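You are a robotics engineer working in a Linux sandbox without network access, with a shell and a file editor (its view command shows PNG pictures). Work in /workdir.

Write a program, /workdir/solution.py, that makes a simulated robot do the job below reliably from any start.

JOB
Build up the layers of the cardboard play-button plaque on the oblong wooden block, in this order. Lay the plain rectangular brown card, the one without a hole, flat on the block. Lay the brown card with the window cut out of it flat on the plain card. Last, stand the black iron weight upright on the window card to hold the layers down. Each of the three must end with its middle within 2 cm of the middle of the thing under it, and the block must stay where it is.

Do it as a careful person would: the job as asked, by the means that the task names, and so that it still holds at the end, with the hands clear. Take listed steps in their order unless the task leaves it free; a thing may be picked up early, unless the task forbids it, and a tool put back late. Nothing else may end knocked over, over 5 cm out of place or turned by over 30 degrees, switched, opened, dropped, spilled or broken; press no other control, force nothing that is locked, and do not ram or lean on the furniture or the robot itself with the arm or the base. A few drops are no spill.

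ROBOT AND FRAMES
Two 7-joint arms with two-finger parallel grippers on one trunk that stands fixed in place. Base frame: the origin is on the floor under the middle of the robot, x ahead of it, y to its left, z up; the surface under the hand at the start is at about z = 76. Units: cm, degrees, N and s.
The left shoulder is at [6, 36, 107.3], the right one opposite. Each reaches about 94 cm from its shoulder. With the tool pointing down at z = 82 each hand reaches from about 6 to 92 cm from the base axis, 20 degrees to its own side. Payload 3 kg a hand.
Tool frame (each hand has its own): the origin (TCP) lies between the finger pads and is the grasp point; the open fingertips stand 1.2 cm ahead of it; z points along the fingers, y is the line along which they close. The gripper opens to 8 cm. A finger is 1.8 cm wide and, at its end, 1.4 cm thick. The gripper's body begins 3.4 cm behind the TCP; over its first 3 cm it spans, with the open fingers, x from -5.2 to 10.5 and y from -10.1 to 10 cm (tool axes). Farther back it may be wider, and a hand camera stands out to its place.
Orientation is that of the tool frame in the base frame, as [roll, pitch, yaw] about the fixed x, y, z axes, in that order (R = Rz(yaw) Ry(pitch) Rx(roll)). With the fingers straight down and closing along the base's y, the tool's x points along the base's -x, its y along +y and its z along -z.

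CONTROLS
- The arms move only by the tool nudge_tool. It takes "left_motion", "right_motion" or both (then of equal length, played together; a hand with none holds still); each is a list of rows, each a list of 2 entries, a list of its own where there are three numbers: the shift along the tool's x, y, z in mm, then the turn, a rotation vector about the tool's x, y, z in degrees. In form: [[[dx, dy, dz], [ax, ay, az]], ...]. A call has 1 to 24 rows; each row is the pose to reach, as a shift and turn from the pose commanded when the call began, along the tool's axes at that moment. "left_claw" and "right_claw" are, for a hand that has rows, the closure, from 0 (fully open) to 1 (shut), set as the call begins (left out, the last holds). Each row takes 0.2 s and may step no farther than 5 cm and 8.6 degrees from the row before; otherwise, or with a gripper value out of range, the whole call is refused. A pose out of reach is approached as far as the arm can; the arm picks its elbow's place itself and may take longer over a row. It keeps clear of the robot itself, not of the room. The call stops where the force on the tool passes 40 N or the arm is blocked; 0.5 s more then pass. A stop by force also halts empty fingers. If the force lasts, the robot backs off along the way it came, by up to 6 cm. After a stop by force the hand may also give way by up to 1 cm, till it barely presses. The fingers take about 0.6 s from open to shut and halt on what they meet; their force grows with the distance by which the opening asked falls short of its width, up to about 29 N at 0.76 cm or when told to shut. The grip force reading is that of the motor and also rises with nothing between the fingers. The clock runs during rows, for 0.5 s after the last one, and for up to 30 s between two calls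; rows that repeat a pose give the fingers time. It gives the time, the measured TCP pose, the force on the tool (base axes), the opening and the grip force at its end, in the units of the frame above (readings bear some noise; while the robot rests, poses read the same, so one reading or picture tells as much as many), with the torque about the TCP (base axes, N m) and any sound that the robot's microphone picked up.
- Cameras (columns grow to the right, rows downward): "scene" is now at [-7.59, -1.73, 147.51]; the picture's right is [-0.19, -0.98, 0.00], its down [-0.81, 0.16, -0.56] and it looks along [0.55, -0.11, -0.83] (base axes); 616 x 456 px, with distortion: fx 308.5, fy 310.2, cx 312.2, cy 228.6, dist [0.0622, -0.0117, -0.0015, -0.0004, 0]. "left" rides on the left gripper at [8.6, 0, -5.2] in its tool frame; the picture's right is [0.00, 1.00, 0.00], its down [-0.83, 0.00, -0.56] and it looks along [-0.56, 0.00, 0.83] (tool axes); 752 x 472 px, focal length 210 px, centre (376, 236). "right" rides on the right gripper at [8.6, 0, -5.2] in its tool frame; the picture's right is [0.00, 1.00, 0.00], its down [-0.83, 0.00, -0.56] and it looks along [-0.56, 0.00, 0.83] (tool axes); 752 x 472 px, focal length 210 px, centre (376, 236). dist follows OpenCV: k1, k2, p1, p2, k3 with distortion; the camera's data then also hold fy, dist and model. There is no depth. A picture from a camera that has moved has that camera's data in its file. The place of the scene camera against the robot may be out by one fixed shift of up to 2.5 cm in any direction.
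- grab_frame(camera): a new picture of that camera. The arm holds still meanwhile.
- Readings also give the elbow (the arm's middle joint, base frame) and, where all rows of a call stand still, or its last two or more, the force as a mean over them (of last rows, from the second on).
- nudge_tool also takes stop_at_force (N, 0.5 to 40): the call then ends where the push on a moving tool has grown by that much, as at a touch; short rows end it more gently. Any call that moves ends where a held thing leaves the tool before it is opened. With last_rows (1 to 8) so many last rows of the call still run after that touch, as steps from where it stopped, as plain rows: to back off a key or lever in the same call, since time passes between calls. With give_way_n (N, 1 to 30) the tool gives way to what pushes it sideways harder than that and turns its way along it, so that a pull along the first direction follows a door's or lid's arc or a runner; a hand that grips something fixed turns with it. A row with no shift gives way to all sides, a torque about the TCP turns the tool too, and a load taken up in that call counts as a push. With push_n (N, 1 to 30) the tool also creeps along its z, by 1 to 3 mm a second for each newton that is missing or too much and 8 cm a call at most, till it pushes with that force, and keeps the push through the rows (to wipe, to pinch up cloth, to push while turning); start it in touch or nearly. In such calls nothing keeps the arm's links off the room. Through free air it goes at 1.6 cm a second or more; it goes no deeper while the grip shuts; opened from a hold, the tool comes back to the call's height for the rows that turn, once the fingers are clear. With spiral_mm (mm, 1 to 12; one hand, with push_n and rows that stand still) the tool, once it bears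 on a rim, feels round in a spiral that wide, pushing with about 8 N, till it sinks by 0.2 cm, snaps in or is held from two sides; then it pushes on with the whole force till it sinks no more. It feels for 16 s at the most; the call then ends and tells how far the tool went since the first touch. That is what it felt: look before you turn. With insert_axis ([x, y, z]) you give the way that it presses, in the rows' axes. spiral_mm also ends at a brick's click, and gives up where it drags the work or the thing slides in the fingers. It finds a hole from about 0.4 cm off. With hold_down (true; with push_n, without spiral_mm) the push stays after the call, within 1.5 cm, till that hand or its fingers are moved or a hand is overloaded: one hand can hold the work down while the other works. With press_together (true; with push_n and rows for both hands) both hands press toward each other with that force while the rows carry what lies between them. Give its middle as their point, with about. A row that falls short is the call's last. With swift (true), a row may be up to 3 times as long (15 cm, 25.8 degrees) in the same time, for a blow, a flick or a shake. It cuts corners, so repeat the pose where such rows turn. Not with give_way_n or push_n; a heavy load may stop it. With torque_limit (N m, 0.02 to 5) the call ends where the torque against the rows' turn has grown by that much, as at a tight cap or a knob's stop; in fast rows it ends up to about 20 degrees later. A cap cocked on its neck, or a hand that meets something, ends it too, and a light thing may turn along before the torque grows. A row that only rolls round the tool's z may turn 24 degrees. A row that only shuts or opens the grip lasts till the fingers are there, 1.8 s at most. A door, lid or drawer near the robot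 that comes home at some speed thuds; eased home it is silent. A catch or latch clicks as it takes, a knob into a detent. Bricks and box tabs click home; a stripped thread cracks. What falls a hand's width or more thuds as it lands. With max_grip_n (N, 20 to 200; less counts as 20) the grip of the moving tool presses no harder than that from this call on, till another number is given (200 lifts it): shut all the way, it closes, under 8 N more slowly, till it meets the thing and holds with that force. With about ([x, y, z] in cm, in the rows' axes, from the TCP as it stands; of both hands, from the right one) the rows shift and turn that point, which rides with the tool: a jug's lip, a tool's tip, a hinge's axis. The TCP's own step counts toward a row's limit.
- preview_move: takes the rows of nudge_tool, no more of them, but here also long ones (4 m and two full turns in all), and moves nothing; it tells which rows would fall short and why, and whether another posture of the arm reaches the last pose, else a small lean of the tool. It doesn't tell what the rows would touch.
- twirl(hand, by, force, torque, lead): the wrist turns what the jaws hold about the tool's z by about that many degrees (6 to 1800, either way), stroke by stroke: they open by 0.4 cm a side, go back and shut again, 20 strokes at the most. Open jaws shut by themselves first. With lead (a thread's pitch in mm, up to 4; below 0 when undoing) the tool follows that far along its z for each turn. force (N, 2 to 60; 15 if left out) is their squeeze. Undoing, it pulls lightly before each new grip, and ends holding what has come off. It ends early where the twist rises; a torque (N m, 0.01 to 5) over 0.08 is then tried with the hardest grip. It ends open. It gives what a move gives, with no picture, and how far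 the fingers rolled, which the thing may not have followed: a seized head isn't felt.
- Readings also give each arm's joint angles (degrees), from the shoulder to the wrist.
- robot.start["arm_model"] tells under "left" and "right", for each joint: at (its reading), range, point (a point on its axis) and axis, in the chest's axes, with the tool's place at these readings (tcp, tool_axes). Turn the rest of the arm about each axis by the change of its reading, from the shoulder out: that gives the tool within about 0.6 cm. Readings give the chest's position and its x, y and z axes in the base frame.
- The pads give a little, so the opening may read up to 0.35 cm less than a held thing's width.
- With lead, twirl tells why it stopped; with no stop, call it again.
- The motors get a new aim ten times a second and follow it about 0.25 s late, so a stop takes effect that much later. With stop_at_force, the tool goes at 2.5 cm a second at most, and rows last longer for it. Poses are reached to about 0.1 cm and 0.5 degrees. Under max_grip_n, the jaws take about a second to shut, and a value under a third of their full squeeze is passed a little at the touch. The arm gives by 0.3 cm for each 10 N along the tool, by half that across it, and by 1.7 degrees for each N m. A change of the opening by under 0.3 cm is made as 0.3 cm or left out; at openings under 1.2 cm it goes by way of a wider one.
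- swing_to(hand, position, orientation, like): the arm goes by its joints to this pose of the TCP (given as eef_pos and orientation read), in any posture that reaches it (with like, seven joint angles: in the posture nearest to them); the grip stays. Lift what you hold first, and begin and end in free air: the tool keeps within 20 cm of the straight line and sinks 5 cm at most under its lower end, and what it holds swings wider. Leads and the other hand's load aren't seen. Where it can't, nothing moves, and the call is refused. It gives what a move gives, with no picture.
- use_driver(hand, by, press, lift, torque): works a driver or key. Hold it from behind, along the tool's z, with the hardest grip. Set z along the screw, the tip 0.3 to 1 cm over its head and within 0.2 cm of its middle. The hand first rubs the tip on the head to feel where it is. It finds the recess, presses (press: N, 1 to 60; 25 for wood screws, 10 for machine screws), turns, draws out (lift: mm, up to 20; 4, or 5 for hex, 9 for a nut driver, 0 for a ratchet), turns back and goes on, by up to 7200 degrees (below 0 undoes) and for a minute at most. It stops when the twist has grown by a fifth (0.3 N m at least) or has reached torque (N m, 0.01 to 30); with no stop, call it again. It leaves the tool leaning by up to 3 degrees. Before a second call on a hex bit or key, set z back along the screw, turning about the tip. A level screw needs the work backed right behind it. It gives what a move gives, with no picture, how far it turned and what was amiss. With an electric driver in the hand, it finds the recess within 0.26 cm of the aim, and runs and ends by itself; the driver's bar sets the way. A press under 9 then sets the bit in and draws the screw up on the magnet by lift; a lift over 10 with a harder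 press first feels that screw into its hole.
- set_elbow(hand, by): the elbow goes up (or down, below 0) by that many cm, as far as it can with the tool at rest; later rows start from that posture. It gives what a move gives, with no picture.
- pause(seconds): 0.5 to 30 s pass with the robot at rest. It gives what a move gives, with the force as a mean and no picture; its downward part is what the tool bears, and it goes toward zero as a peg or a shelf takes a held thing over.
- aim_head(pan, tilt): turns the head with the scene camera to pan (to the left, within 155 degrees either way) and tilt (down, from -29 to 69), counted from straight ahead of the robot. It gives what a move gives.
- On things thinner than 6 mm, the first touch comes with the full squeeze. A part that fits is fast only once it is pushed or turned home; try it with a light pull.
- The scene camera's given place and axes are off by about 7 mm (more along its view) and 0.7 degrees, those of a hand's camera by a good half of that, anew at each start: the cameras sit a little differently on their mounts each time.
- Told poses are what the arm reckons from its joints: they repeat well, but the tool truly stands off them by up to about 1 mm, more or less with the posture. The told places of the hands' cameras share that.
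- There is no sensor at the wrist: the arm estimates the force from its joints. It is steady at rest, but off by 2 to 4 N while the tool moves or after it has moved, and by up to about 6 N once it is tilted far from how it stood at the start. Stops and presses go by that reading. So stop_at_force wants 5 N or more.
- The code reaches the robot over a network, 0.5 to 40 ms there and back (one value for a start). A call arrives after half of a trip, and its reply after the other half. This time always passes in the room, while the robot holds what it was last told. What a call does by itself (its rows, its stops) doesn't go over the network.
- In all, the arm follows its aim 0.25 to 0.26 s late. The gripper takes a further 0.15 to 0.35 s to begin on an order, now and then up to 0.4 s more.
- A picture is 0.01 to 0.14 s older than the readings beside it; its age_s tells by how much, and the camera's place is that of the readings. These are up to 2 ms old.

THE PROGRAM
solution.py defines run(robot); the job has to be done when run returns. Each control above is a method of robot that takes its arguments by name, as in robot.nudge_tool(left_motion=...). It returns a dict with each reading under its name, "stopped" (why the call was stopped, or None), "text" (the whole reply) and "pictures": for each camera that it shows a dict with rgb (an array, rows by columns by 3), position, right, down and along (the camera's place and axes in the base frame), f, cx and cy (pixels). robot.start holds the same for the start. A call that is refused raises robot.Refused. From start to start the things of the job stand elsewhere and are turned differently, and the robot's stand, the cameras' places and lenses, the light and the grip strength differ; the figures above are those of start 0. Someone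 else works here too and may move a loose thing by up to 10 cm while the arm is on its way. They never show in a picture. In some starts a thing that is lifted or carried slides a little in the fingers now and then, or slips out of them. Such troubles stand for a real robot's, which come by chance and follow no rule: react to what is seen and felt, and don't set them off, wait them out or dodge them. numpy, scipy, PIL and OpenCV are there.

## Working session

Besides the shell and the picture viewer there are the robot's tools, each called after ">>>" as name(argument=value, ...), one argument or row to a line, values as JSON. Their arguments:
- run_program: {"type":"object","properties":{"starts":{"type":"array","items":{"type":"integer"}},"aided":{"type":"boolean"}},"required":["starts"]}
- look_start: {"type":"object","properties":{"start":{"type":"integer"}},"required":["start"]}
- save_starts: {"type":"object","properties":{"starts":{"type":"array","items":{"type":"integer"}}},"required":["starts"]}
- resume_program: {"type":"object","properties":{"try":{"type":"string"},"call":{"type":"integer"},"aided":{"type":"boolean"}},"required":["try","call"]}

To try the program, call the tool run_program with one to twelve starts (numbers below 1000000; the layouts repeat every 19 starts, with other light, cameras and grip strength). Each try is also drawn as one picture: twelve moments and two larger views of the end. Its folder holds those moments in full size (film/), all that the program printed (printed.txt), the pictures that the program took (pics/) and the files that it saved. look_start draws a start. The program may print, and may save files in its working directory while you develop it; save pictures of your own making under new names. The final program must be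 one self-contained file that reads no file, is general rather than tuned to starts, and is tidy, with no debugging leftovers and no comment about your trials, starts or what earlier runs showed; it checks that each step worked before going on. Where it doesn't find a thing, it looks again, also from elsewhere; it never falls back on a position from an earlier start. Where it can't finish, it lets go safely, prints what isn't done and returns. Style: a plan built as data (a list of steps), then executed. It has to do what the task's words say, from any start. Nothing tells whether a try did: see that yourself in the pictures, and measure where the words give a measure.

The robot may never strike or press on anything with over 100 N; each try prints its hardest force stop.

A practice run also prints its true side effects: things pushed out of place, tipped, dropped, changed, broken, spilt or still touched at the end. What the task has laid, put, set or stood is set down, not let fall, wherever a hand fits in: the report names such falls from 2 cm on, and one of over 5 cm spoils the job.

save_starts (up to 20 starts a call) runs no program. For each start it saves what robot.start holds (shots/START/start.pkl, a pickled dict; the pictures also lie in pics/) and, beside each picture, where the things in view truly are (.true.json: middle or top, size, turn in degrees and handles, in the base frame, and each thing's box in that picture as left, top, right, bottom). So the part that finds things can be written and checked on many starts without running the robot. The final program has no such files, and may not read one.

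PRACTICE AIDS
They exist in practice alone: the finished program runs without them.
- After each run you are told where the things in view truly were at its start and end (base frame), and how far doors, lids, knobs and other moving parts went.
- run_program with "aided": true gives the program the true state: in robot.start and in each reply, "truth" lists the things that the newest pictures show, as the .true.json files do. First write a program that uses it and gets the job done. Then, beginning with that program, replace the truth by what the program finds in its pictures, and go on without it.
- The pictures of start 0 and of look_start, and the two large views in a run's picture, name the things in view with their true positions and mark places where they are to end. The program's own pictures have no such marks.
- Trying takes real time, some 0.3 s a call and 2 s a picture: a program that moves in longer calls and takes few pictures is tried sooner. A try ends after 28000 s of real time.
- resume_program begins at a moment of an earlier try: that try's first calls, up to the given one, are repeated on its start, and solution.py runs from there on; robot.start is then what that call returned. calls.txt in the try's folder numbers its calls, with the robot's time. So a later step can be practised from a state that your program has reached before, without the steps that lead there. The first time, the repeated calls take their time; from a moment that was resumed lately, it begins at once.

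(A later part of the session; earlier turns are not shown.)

View /workdir/pics/m_scene0.png

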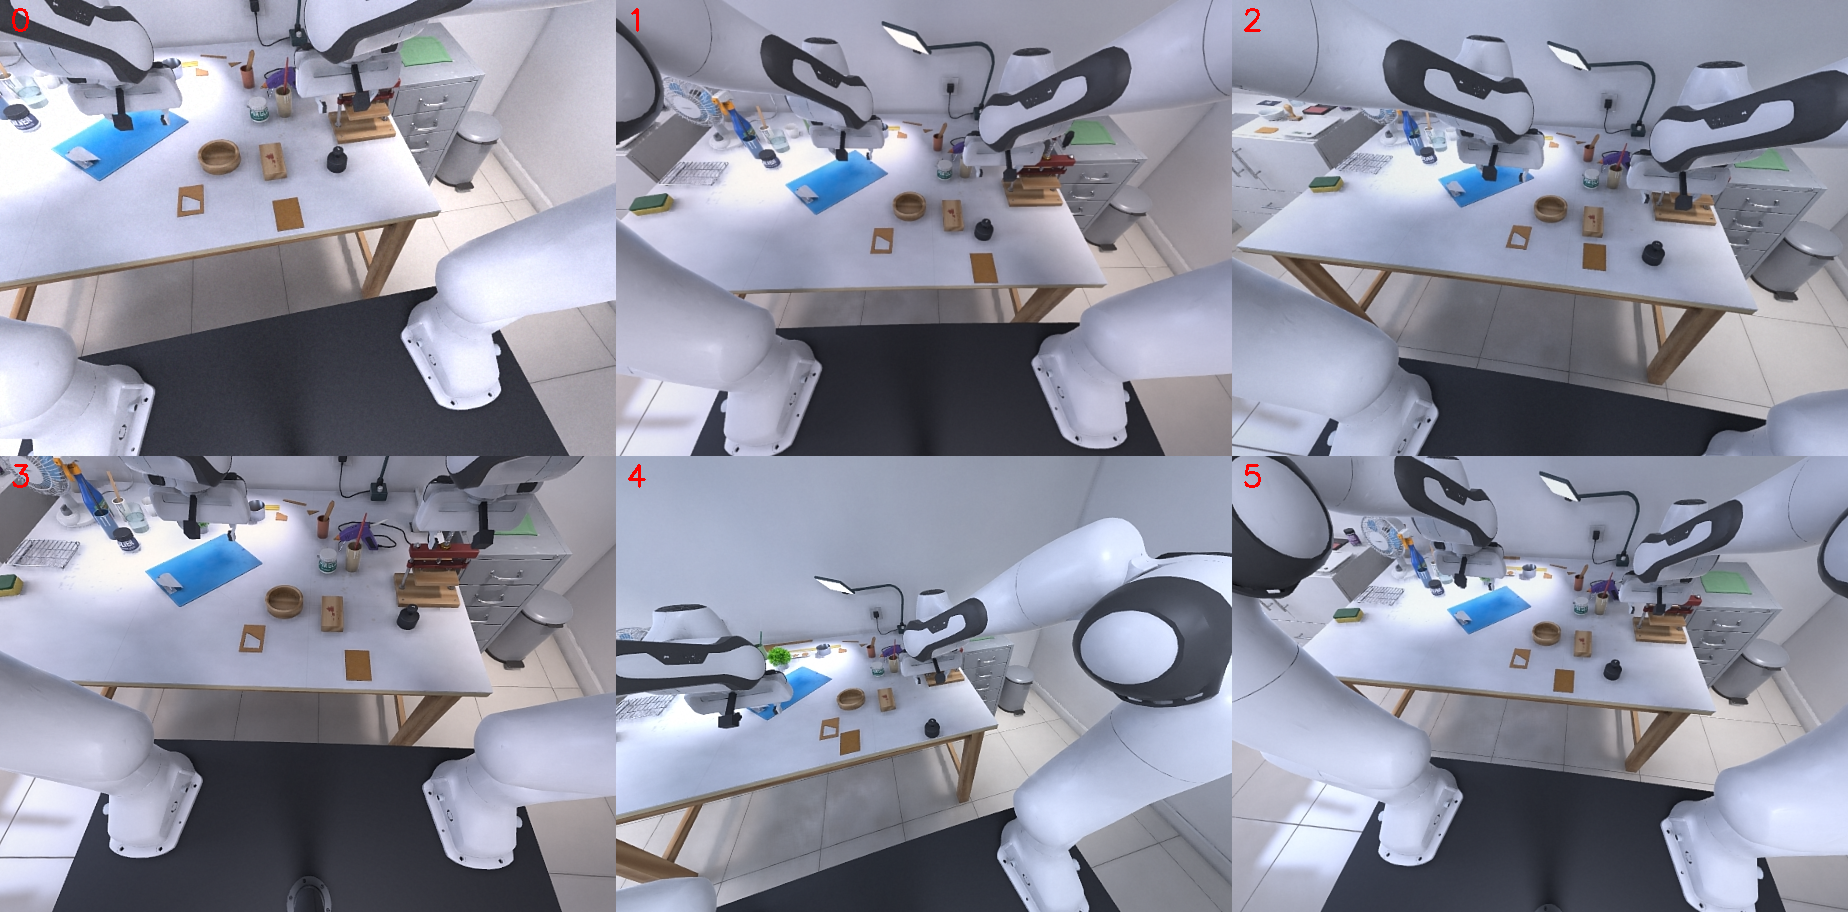

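View /workdir/pics/m_scene1.png

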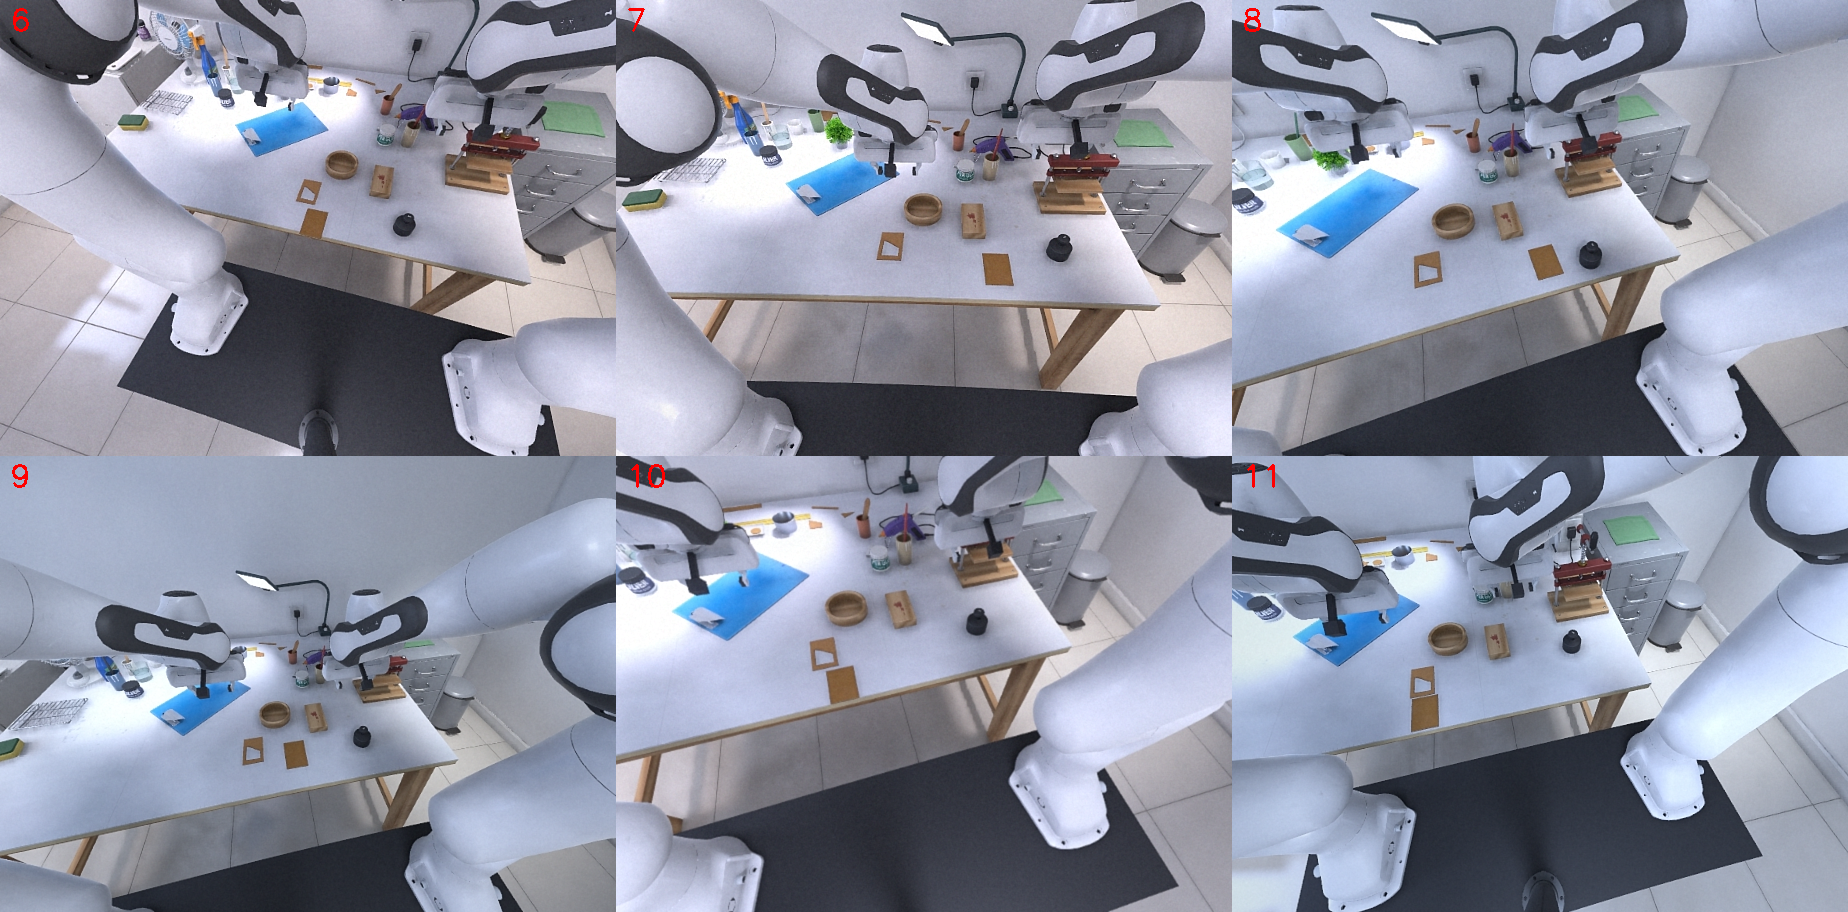

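View /workdir/pics/m_scene2.png

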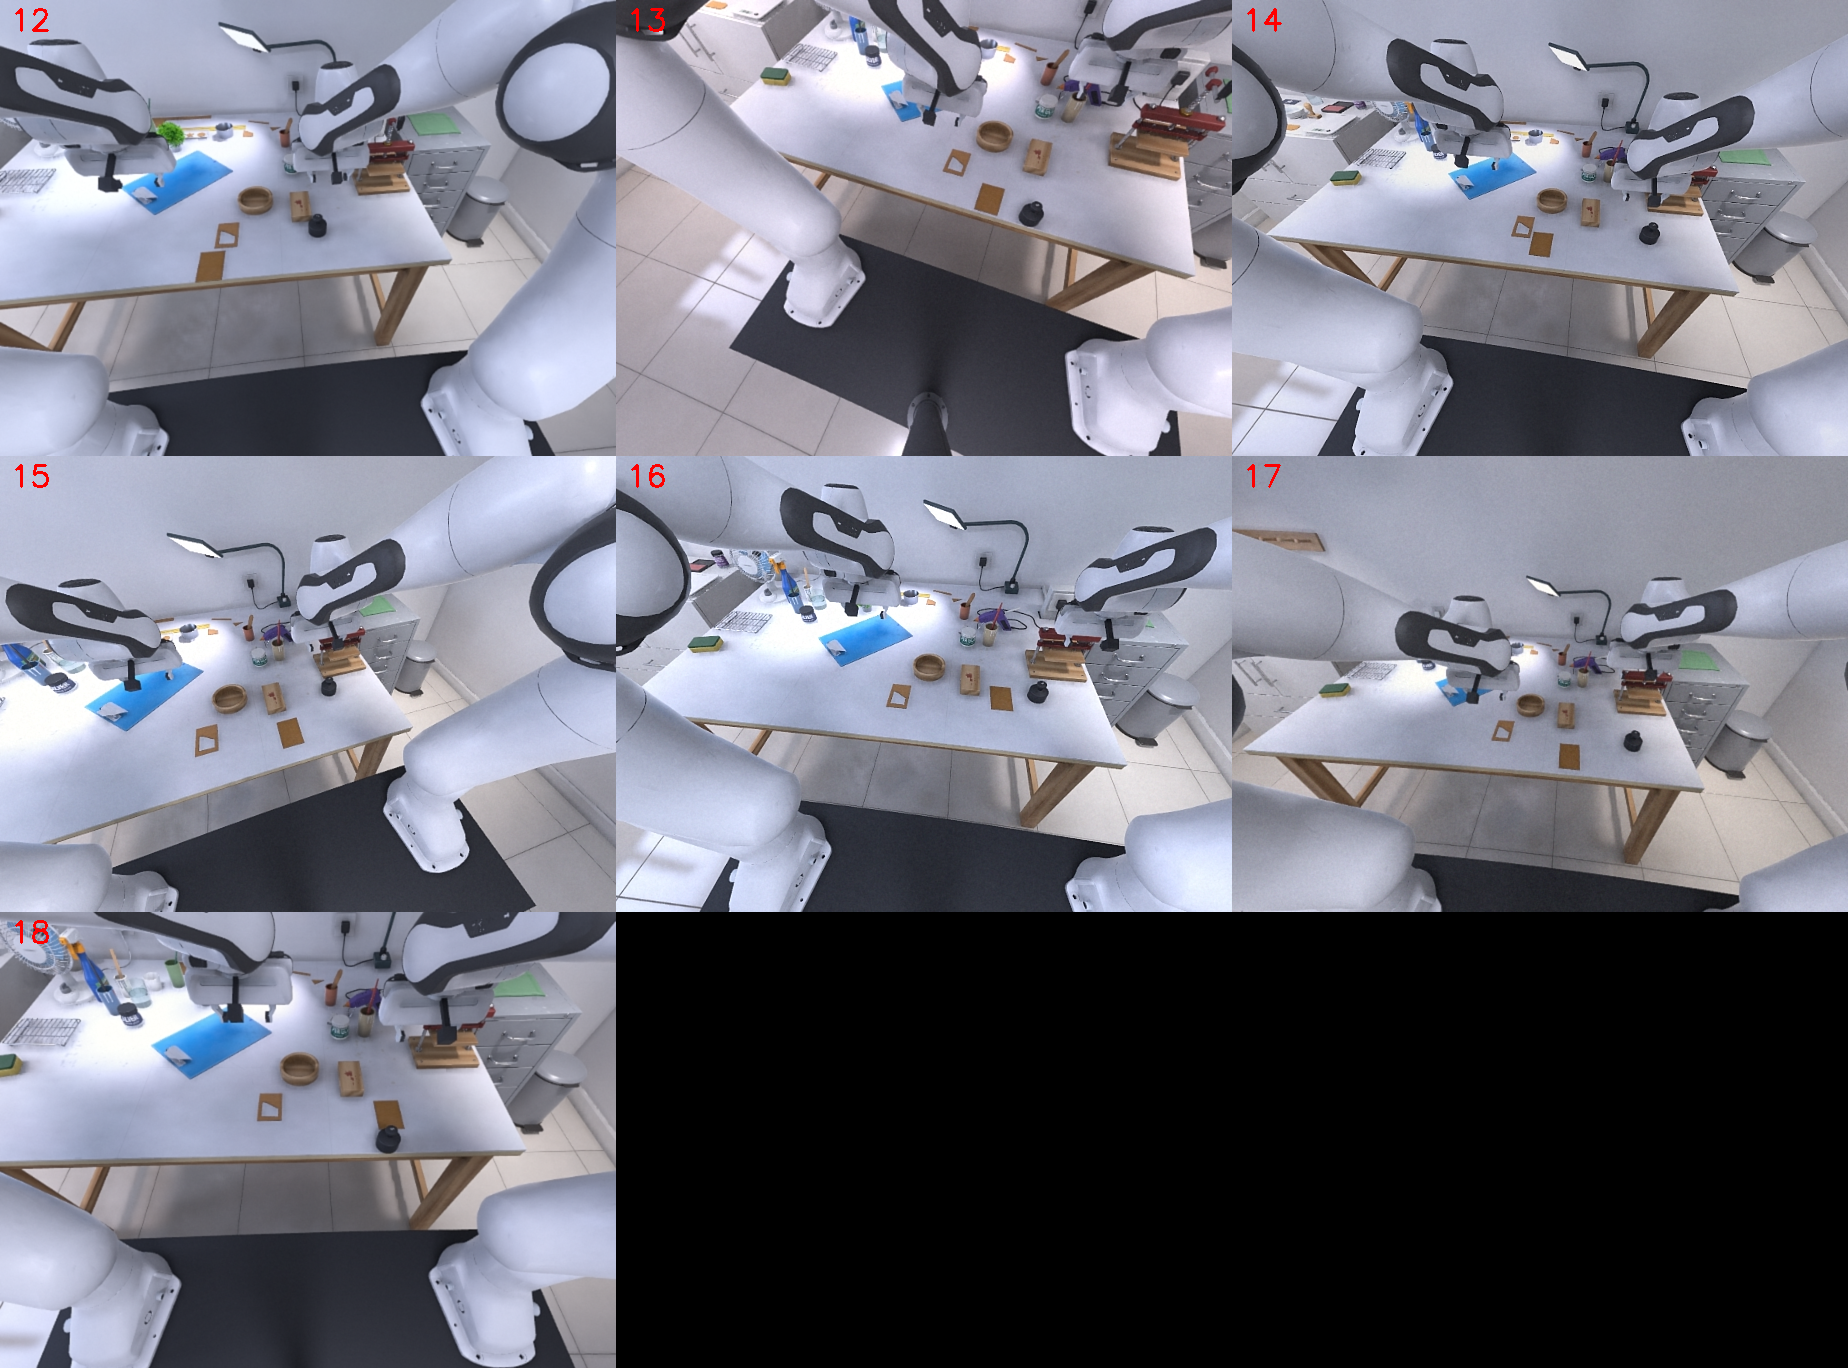

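```bash
mkdir -p /workdir/dev && cd /workdir && cat > dev/lib0.py <<'E'
import numpy as np, cv2, pickle
from scipy.spatial.transform import Rotation as Rot

def down(yaw=0.0, lean=0.0):
    return Rot.from_euler('z', yaw, degrees=True).as_matrix() @ np.diag([-1., 1., -1.]) @ Rot.from_euler('y', lean, degrees=True).as_matrix()

class Bot:
    def __init__(s, robot):
        s.r = robot; s.last = robot.start
        s.cmd = {h: s.pose(h) for h in ('left', 'right')}
        s.truth = {}
        s.note(robot.start)
    def note(s, rep):
        for k, v in rep.items():
            if k != 'pictures': s.last = {**s.last, k: v}
        tr = rep.get('truth')
        if tr:
            for t in (tr['things'] if isinstance(tr, dict) else tr):
                if 'centre' in t: s.truth[t['name']] = t
        return rep
    def pose(s, h):
        return np.array(s.last[h + '_eef_pos'], float), Rot.from_euler('xyz', s.last[h + '_orientation'], degrees=True).as_matrix()
    def say(s, h, tag):
        l = s.last
        print(tag, 't', l['clock'], l[h+'_eef_pos'], l[h+'_orientation'], 'F', l[h+'_contact_force'], 'T', l[h+'_ft_torque'], 'gap', l[h+'_finger_gap'], 'gf', l[h+'_gripper_force'], 'stop', l['stopped'])
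    def move(s, h, p=None, R=None, step=3.0, turn=7.0, hold=0, claw=None, tag='', **kw):
        p0, R0 = s.cmd[h]
        p = p0 if p is None else np.array(p, float); R = R0 if R is None else R
        d = R0.T @ (p - p0); w = Rot.from_matrix(R0.T @ R).as_rotvec(degrees=True)
        n = int(max(1, np.ceil(np.linalg.norm(d) / step), np.ceil(np.linalg.norm(w) / turn)))
        if n + hold > 24:
            s.move(h, (p0 + p) / 2, R0 @ Rot.from_rotvec(w / 2, degrees=True).as_matrix(), step, turn, 0, claw, tag, **kw)
            return s.move(h, p, R, step, turn, hold, claw, tag, **kw)
        rows = [[(d * 10 * k / n).tolist(), (w * k / n).tolist()] for k in range(1, n + 1)]
        rows += [rows[-1]] * hold
        a = {h + '_motion': rows, **kw}
        if claw is not None: a[h + '_claw'] = claw
        rep = s.note(s.r.nudge_tool(**a))
        s.cmd[h] = s.pose(h) if rep['stopped'] else (p, R)
        s.say(h, tag + ' want ' + str(np.round(p, 2)))
        return rep
    def look(s, c):
        rep = s.note(s.r.grab_frame(camera=c))
        return rep['pictures'][c]
E
cat > dev/e1.py <<'E'

def run(robot):
    b = Bot(robot)
    print(type(robot.start.get('truth')))
    c = np.array(b.truth['cardboard blank']['centre']); w = np.array(b.truth['window card']['centre'])
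    k = np.array(b.truth['wooden plinth']['centre']); g = np.array(b.truth['iron weight']['centre'])
    h = 'right'
    b.move('left', [45, 40, 105], down())
    rep = b.move(h, [g[0]-3, g[1], 92], down()); print(rep['text'], rep.keys(), rep['pictures'].keys())
    b.look(h)
    b.move(h, [k[0]-3, k[1], 90], down()); b.look(h)
    b.move(h, [w[0]-2, w[1], 86], down()); b.look(h)
    b.move(h, [c[0], c[1], 86], down()); b.look(h)
    b.move(h, [c[0], c[1], 79], down(), hold=2); b.look(h)
    rep = b.move(h, [c[0], c[1], 76.5], step=0.2, stop_at_force=5, tag='touch'); print(rep['text'])
    b.look(h); b.look('scene')
    p, R = b.pose(h)
    b.move(h, p + [0, 0, 0.1], hold=2, tag='ease')
    rep = b.move(h, claw=1 - 7.3 / 8, hold=4, tag='pinch'); print(rep['text'])
    b.look(h)
    b.move(h, [c[0], c[1], 81.5], step=1, tag='lift'); b.look(h)
    b.move(h, [k[0], k[1], 81.5], step=2, tag='carry'); b.look(h)
    b.move(h, [k[0], k[1], 79.8], step=0.2, stop_at_force=5, tag='set'); b.look(h)
    b.move(h, claw=0, hold=4, tag='open'); b.look(h)
    b.move(h, [k[0], k[1], 90], tag='up'); b.look(h)
E
cat dev/lib0.py dev/e1.py > solution.py
```

```text
(no output)
```

>>> run_program(
  starts=[0],
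  aided=true,
)

```text
start 0: the program ran to its end; ended at 28 s after 27 calls; force stops 0; side effects: none; picture: runs/002_start0/film.png
truly, at the start (base frame, cm): cardboard blank middle [44.0, -6.6, 76.1], turned -90.0 degrees; wooden plinth top [64.0, -5.0, 78.9], turned 0.0 degrees; window card middle [54.0, 20.0, 76.1], turned -90.0 degrees; top cardboard blank top [44.0, -6.6, 76.3], turned -90.0 degrees; iron weight middle [59.5, -24.6, 79.6], turned -158.0 degrees; press-out ring middle [68.8, 11.0, 77.5], turned -90.0 degrees; press screw middle [75.0, -37.5, 100.0], turned to 0.0 degrees (shut 0.0, open 1800.0); wooden plinth middle [64.0, -5.0, 77.5], turned 0.0 degrees; press yoke middle [76.5, -37.5, 87.0], slid to 0.0 (shut 0.0, open 6.0); press platen middle [76.5, -37.5, 84.4], slid to -0.0 (shut 0.0, open 1.4); board clip middle [76.5, 51.4, 77.6], turned to -0.0 degrees (shut 0.0, open 28.0); clipboard middle [86.0, 41.5, 76.8], turned 44.0 degrees; glue jar lid middle [87.5, -3.5, 81.7], turned -80.0 degrees; glue jar middle [87.5, -3.5, 79.0], turned -80.0 degrees
truly, at the end (base frame, cm): cardboard blank middle [50.8, 0.1, 76.1], turned -91.0 degrees; wooden plinth top [64.0, -5.0, 78.9], turned 0.0 degrees; window card middle [54.0, 20.0, 76.1], turned -90.0 degrees; top cardboard blank top [50.8, 0.0, 76.3], turned -91.0 degrees; iron weight middle [59.5, -24.6, 79.6], turned -158.0 degrees; wooden plinth middle [64.0, -5.0, 77.5], turned 0.0 degrees; press-out ring middle [68.8, 11.0, 77.5], turned -90.0 degrees; glue jar lid middle [87.5, -3.5, 81.7], turned -80.0 degrees; glue jar middle [87.5, -3.5, 79.0], turned -80.0 degrees; glue brush pot middle [88.5, -12.5, 80.2], turned -90.0 degrees; glue brush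 middle [90.1, -13.5, 84.8], turned 60.0 degrees; press yoke middle [76.5, -37.5, 87.0], slid to 0.0 (shut 0.0, open 6.0); press platen middle [76.5, -37.5, 84.4], slid to -0.0 (shut 0.0, open 1.4); press screw middle [75.0, -37.5, 100.0], turned to 0.0 degrees (shut 0.0, open 1800.0); hot glue gun middle [100.0, -15.0, 80.6], turned 90.0 degrees; glue gun trigger middle [100.0, -15.2, 79.4], turned to -0.0 degrees (shut 0.0, open 16.0)
truly, parts that move: press screw turns from 0 (shut) to 1800 (open) degrees: 0 at the start, 0 to 0 on the way, 0 at the end; press yoke slides from 0 (shut) to 60 (open) mm: 0 at the start, 0 to 0 on the way, 0 at the end; press platen slides from 0 (shut) to 14 (open) mm: -0 at the start, -0 to -0 on the way, -0 at the end; board clip turns from 0 (shut) to 28 (open) degrees: -0 at the start, -0 to -0 on the way, -0 at the end; hot-melt stick slides from 0 (shut) to 64 (open) mm: 0 at the start, 0 to 0 on the way, 0 at the end; glue gun trigger turns from 0 (shut) to 16 (open) degrees: -0 at the start, -0 to -0 on the way, -0 at the end
79.9, 0.0, -179.9]
right_contact_force: [-0.8, 1.1, 1.7]
right_ft_torque: [-0.13, 0.21, 0.05]
right_finger_gap: 7.99
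right_gripper_force: 0.2
right_joint angles: [29.2, 25.0, 6.9, 139.0, -10.5, 16.4, 45.4]
right_elbow: [23.59, -24.99, 132.5]
right joints allow a turn about the tool's z of: [130.0, -290.0]
chest position: [-0.0, -0.01, 107.3]
chest axes: [[1.0, 0.0, 0.0], [0.0, 1.0, 0.0], [0.0, 0.0, 1.0]]
head pan, tilt: [-11.1, 55.8]
stopped in row 11 (right hand): the force on the tool changed by as much as was asked; the commanded pose now lies on the row's line, as far along as the tool got
ease want [43.96 -6.53 77.34] t 16.3 [43.97, -6.54, 77.33] [-179.9, 0.0, -179.9] F [-0.2, 1.0, 1.5] T [-0.18, 0.17, -0.1] gap 7.99 gf 0.0 stop None
pinch want [43.96 -6.53 77.34] t 18.0 [43.97, -6.53, 77.33] [-179.9, 0.0, -179.9] F [-0.2, 1.1, 1.5] T [-0.19, 0.18, -0.1] gap 7.29 gf 0.0 stop None
clock: 18.0
left_eef_pos: [44.96, 40.01, 104.97]
left_orientation: [-180.0, 0.0, 179.9]
left_contact_force: [-0.5, -1.1, 0.9]
left_mean force: [-0.54, -1.04, 0.86]
left_ft_torque: [-0.05, -0.22, -0.12]
left_finger_gap: 7.99
left_gripper_force: 0.1
left_joint angles: [0.2, -26.2, -5.8, 148.5, -3.1, 57.6, -3.5]
left_elbow: [-0.6, 36.91, 139.31]
right_eef_pos: [43.97, -6.53, 77.33]
right_orientation: [-179.9, 0.0, -179.9]
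right_contact_force: [-0.2, 1.1, 1.5]
right_mean force: [-0.2, 1.04, 1.49]
right_ft_torque: [-0.19, 0.18, -0.1]
right_finger_gap: 7.29
right_gripper_force: 0.0
right_joint angles: [29.1, 24.8, 6.9, 139.1, -10.4, 16.5, 45.4]
right_elbow: [23.6, -25.11, 132.5]
right joints allow a turn about the tool's z of: [130.0, -290.0]
chest position: [-0.0, -0.01, 107.3]
chest axes: [[1.0, 0.0, 0.0], [0.0, 1.0, 0.0], [0.0, 0.0, 1.0]]
head pan, tilt: [-11.1, 55.8]
lift want [44.  -6.6 81.5] t 19.5 [44.03, -6.65, 81.5] [-179.9, 0.0, -179.9] F [-0.9, -1.9, -0.7] T [0.07, -0.06, -0.03] gap 7.29 gf 0.0 stop None
carry want [64.  -5.  81.5] t 22.4 [64.04, -5.08, 81.53] [-179.9, 0.0, -179.9] F [-0.8, 1.3, 1.2] T [-0.15, -0.09, 0.05] gap 7.29 gf 0.0 stop None
set want [64.  -5.  79.8] t 24.8 [64.06, -5.09, 79.79] [-179.9, 0.0, -179.9] F [-0.5, 0.5, 2.1] T [-0.15, -0.09, 0.24] gap 7.29 gf 0.1 stop None
open want [64.  -5.  79.8] t 26.7 [64.05, -5.09, 79.79] [-179.9, 0.0, -179.9] F [-0.6, 0.4, 2.1] T [-0.15, -0.1, 0.24] gap 7.99 gf 0.1 stop None
up want [64. -5. 90.] t 28.1 [64.04, -5.12, 89.94] [-179.9, 0.0, -180.0] F [-0.8, -0.4, -0.9] T [-0.05, 0.0, 0.0] gap 7.99 gf 0.0 stop None
```

View /workdir/runs/002_start0/film.png

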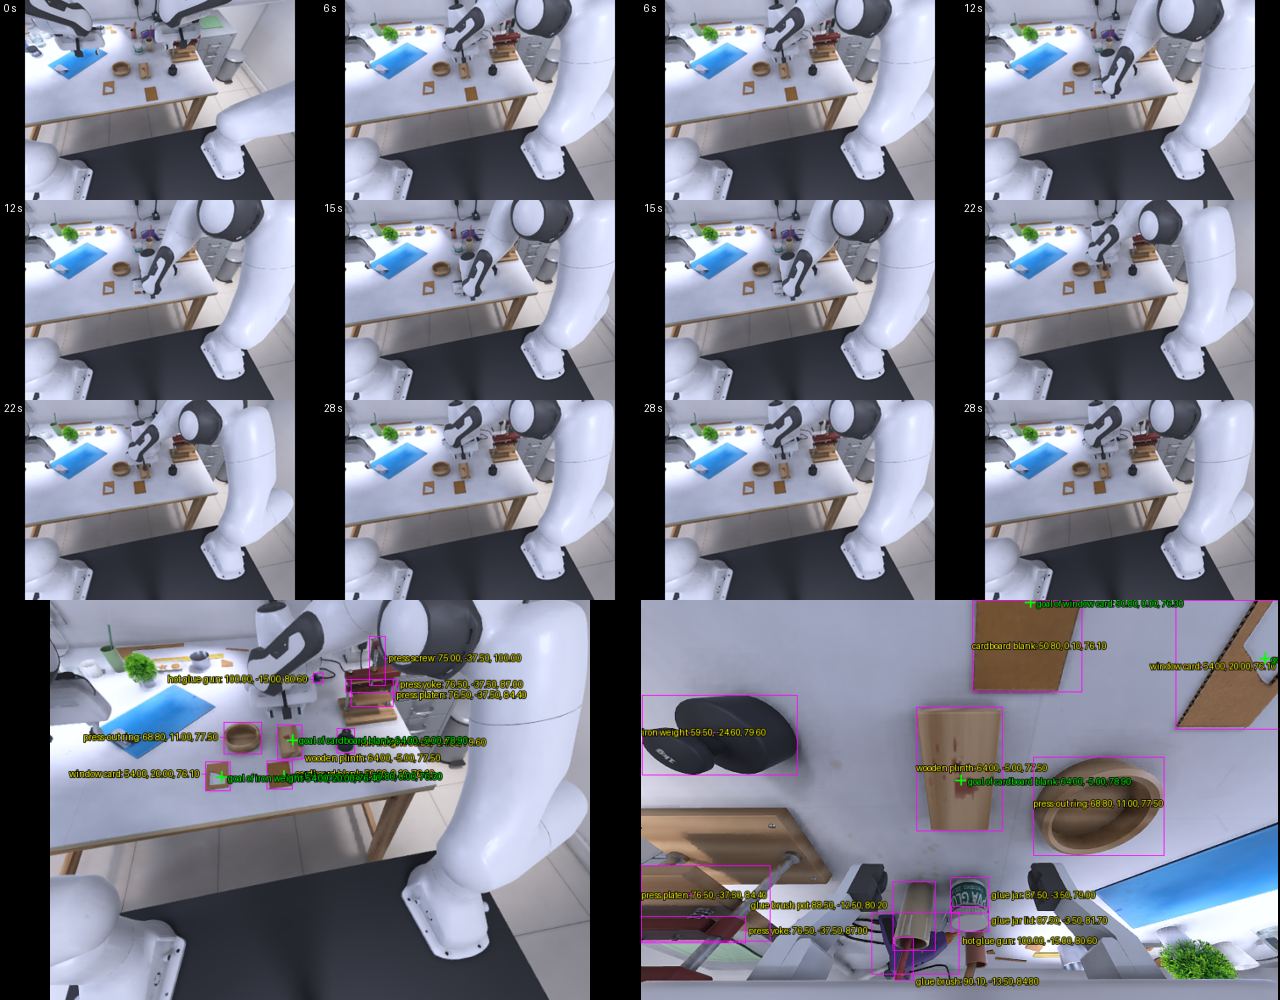

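```bash
cd /workdir/runs/002_start0; ls . pics film; cat calls.txt | cut -c1-150; grep -E "want|class" printed.txt; cat pics/*right.json | head -c 900
```

```text
.:
calls.txt
film
film.png
pics
printed.txt
solution.py

film:
00_0s.png
01_6s.png
02_6s.png
03_12s.png
04_12s.png
05_15s.png
06_15s.png
07_22s.png
08_22s.png
09_28s.png
10_28s.png
11_28s.png

pics:
000_left.json
000_left.png
000_right.json
000_right.png
000_scene.json
000_scene.png
003_right.json
003_right.png
006_right.json
006_right.png
008_right.json
008_right.png
010_right.json
010_right.png
013_right.json
013_right.png
015_right.json
015_right.png
016_scene.json
016_scene.png
019_right.json
019_right.png
021_right.json
021_right.png
024_right.json
024_right.png
026_right.json
026_right.png
028_right.json
028_right.png
031_right.json
031_right.png
1 2.1 s nudge_tool
2 3.9 s nudge_tool
3 3.9 s grab_frame
4 5.8 s nudge_tool
5 5.8 s grab_frame
6 8.2 s nudge_tool
7 8.2 s grab_frame
8 10.7 s nudge_tool
9 10.7 s grab_frame
10 12.3 s nudge_tool
11 12.3 s grab_frame
12 15.1 s nudge_tool
13 15.1 s grab_frame
14 15.1 s grab_frame
15 16.3 s nudge_tool
16 18.0 s nudge_tool
17 18.0 s grab_frame
18 19.5 s nudge_tool
19 19.6 s grab_frame
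20 22.4 s nudge_tool
21 22.4 s grab_frame
22 24.8 s nudge_tool
23 24.8 s grab_frame
24 26.7 s nudge_tool
25 26.8 s grab_frame
26 28.1 s nudge_tool
27 28.1 s grab_frame
<class 'list'>
 want [ 45.  40. 105.] t 2.1 [44.95, 40.01, 104.94] [-179.9, 0.1, 179.9] F [-0.3, 0.9, 0.1] T [-0.25, -0.33, -0.16] gap 7.99 gf 0.1 stop None
 want [ 56.5 -24.6  92. ] t 3.9 [56.51, -24.55, 91.99] [-179.9, -0.1, -179.9] F [-1.8, 0.4, 1.7] T [-0.05, 0.03, 0.14] gap 7.99 gf 0.1 stop None
 want [61. -5. 90.] t 5.8 [60.99, -4.98, 89.97] [-179.7, -0.1, 180.0] F [-1.5, -0.3, 0.1] T [0.05, -0.03, 0.01] gap 7.99 gf 0.1 stop None
 want [52. 20. 86.] t 8.2 [51.99, 20.0, 86.03] [-179.7, 0.1, -180.0] F [0.1, 0.7, 0.6] T [-0.1, 0.21, 0.09] gap 7.99 gf 0.0 stop None
 want [44.  -6.6 86. ] t 10.7 [43.96, -6.59, 86.03] [179.9, 0.1, -179.9] F [-0.3, 0.5, 0.5] T [-0.18, 0.09, -0.09] gap 7.99 gf 0.0 stop None
 want [44.  -6.6 79. ] t 12.3 [43.99, -6.61, 78.99] [-179.9, 0.0, -179.9] F [-0.8, 1.2, 1.6] T [-0.06, -0.01, 0.02] gap 7.99 gf 0.1 stop None
touch want [44.  -6.6 76.5] t 15.1 [43.96, -6.53, 77.24] [-179.9, 0.0, -179.9] F [-0.8, 1.1, 1.7] T [-0.13, 0.21, 0.05] gap 7.99 gf 0.2 stop stopped in row 11 (right hand): the force on the tool changed by as much as was asked; the commanded pose now lies on the row's line, as far along as the tool got
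ease want [43.96 -6.53 77.34] t 16.3 [43.97, -6.54, 77.33] [-179.9, 0.0, -179.9] F [-0.2, 1.0, 1.5] T [-0.18, 0.17, -0.1] gap 7.99 gf 0.0 stop None
pinch want [43.96 -6.53 77.34] t 18.0 [43.97, -6.53, 77.33] [-179.9, 0.0, -179.9] F [-0.2, 1.1, 1.5] T [-0.19, 0.18, -0.1] gap 7.29 gf 0.0 stop None
lift want [44.  -6.6 81.5] t 19.5 [44.03, -6.65, 81.5] [-179.9, 0.0, -179.9] F [-0.9, -1.9, -0.7] T [0.07, -0.06, -0.03] gap 7.29 gf 0.0 stop None
carry want [64.  -5.  81.5] t 22.4 [64.04, -5.08, 81.53] [-179.9, 0.0, -179.9] F [-0.8, 1.3, 1.2] T [-0.15, -0.09, 0.05] gap 7.29 gf 0.0 stop None
set want [64.  -5.  79.8] t 24.8 [64.06, -5.09, 79.79] [-179.9, 0.0, -179.9] F [-0.5, 0.5, 2.1] T [-0.15, -0.09, 0.24] gap 7.29 gf 0.1 stop None
open want [64.  -5.  79.8] t 26.7 [64.05, -5.09, 79.79] [-179.9, 0.0, -179.9] F [-0.6, 0.4, 2.1] T [-0.15, -0.1, 0.24] gap 7.99 gf 0.1 stop None
up want [64. -5. 90.] t 28.1 [64.04, -5.12, 89.94] [-179.9, 0.0, -180.0] F [-0.8, -0.4, -0.9] T [-0.05, 0.0, 0.0] gap 7.99 gf 0.0 stop None
{"position": [38.82, -21.02, 111.74], "right": [-0.0002, 1.0, -0.0026], "down": [0.8268, 0.0016, 0.5625], "along": [0.5625, -0.0021, -0.8268], "f": 210.2, "cx": 376.0, "cy": 236.0, "age_s": 0.025}{"position": [47.94, -24.59, 97.29], "right": [-0.0009, 1.0, -0.0017], "down": [0.8278, 0.0018, 0.5612], "along": [0.5612, -0.0009, -0.8278], "f": 210.2, "cx": 376.0, "cy": 236.0, "age_s": 0.041}{"position": [52.43, -5.01, 95.27], "right": [0.0002, 1.0, -0.0049], "down": [0.8273, 0.0026, 0.5617], "along": [0.5617, -0.0042, -0.8273], "f": 210.2, "cx": 376.0, "cy": 236.0, "age_s": 0.036}{"position": [43.42, 19.95, 91.31], "right": [0.0008, 1.0, -0.0054], "down": [0.826, 0.0024, 0.5637], "along": [0.5637, -0.005, -0.826], "f": 210.2, "cx": 376.0, "cy": 236.0, "age_s": 0.044}{"position":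 [35.37, -6.67, 91.34], "right": [-0.0014, 1.0, 0.0005], "down": [0.8262, 0.0008, 0.5635], "along": [0.5635, 0.001
```

```bash
cd /workdir; cat > dev/m.py <<'E'
import sys,cv2,numpy as np
out=sys.argv[1]; cols=int(sys.argv[2]); sc=float(sys.argv[3]); ims=[]
for f in sys.argv[4:]:
    im=cv2.imread(f); im=cv2.resize(im,(int(752*sc),int(472*sc)),interpolation=cv2.INTER_AREA if sc<1 else cv2.INTER_CUBIC)
    cv2.putText(im,'/'.join(f.split('/')[-3::2])[:-4],(4,16),0,0.5,(0,0,255),1); ims.append(im)
while len(ims)%cols: ims.append(ims[0]*0)
cv2.imwrite(out,np.vstack([np.hstack(ims[i:i+cols]) for i in range(0,len(ims),cols)]))
E
P=runs/002_start0/pics; python3 dev/m.py pics/a.png 2 1 $P/003_right.png $P/006_right.png $P/008_right.png $P/010_right.png $P/013_right.png $P/015_right.png
```

```text
(no output)
```

View /workdir/pics/a.png

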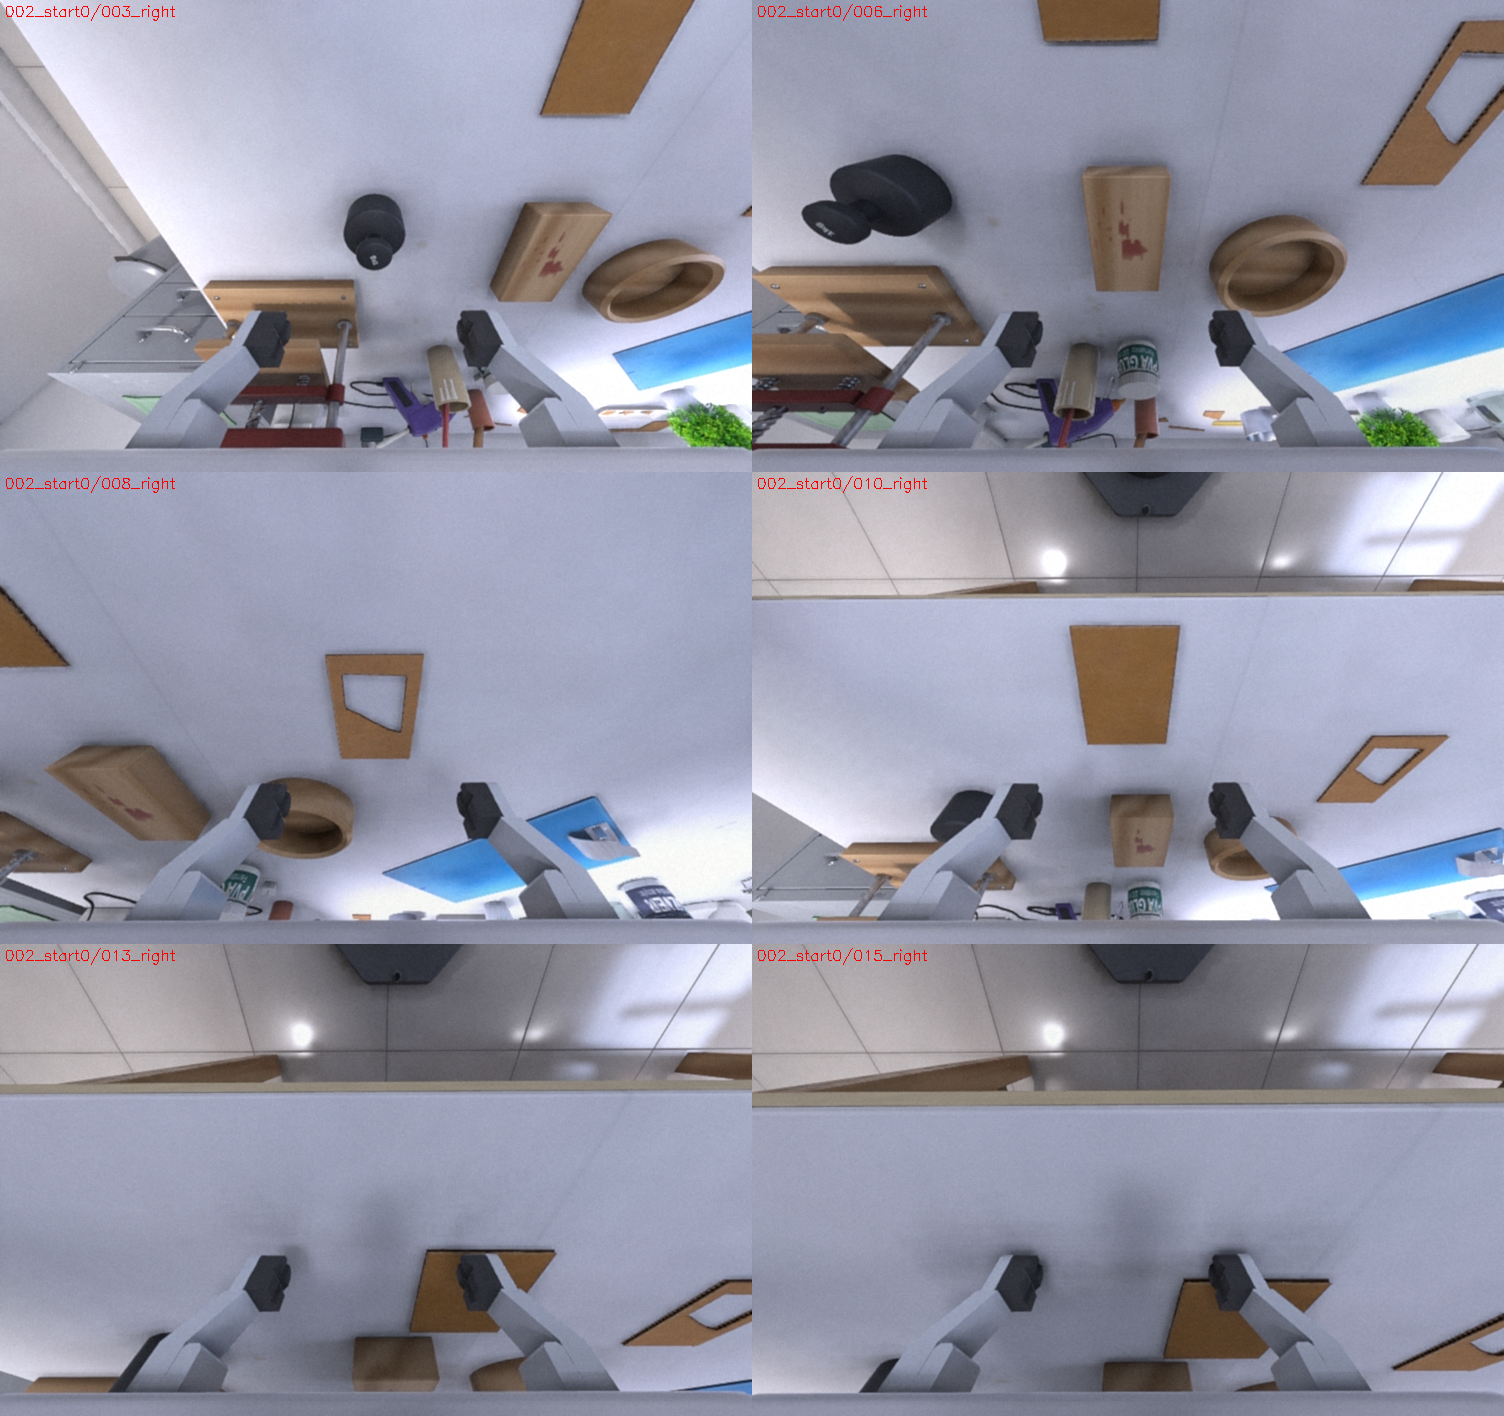

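```bash
cd /workdir && cat > dev/e2.py <<'E'

def run(robot):
    b = Bot(robot)
    h = 'right'
    b.move('left', [45, 40, 105], down())
    T = lambda n: np.array(b.truth[n]['centre'])
    for name, width, top in [('cardboard blank', 7.5, 79.0), ('window card', 7.1, 79.3)]:
        for i in range(3):
            c = T(name); yaw = b.truth[name]['yaw'] + 90
            b.move(h, [c[0], c[1], 86], down(yaw)); b.look(h)
            c = T(name)
            b.move(h, [c[0], c[1], 78.5], down(yaw), hold=2); b.look(h)
            if np.linalg.norm(T(name) - c) < 0.2: break
            b.move(h, [c[0], c[1], 86])
        b.move(h, [c[0], c[1], 76.5], step=0.2, stop_at_force=5, tag='touch')
        p, R = b.pose(h)
        b.move(h, [c[0], c[1], p[2] + 0.02], hold=2, tag='ease'); b.look(h)
        b.move(h, claw=1 - (width - 0.2) / 8, hold=4, tag='pinch', max_grip_n=20)
        b.look(h)
        b.move(h, [c[0], c[1], 81.5], step=1, tag='lift'); b.look(h); print(b.truth[name])
        k = T('wooden plinth')
        b.move(h, [k[0], k[1], 81.5], down(), step=2, tag='carry'); b.look(h); print(b.truth[name])
        b.move(h, [k[0], k[1], top + 0.9], step=0.2, stop_at_force=5, tag='set'); b.look(h); print(b.truth[name])
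        b.move(h, claw=0, hold=4, tag='open'); b.look(h)
        b.move(h, [k[0], k[1], 90], tag='up'); b.look(h); print(b.truth[name])
E
cat dev/lib0.py dev/e2.py > solution.py
```

```text
(no output)
```

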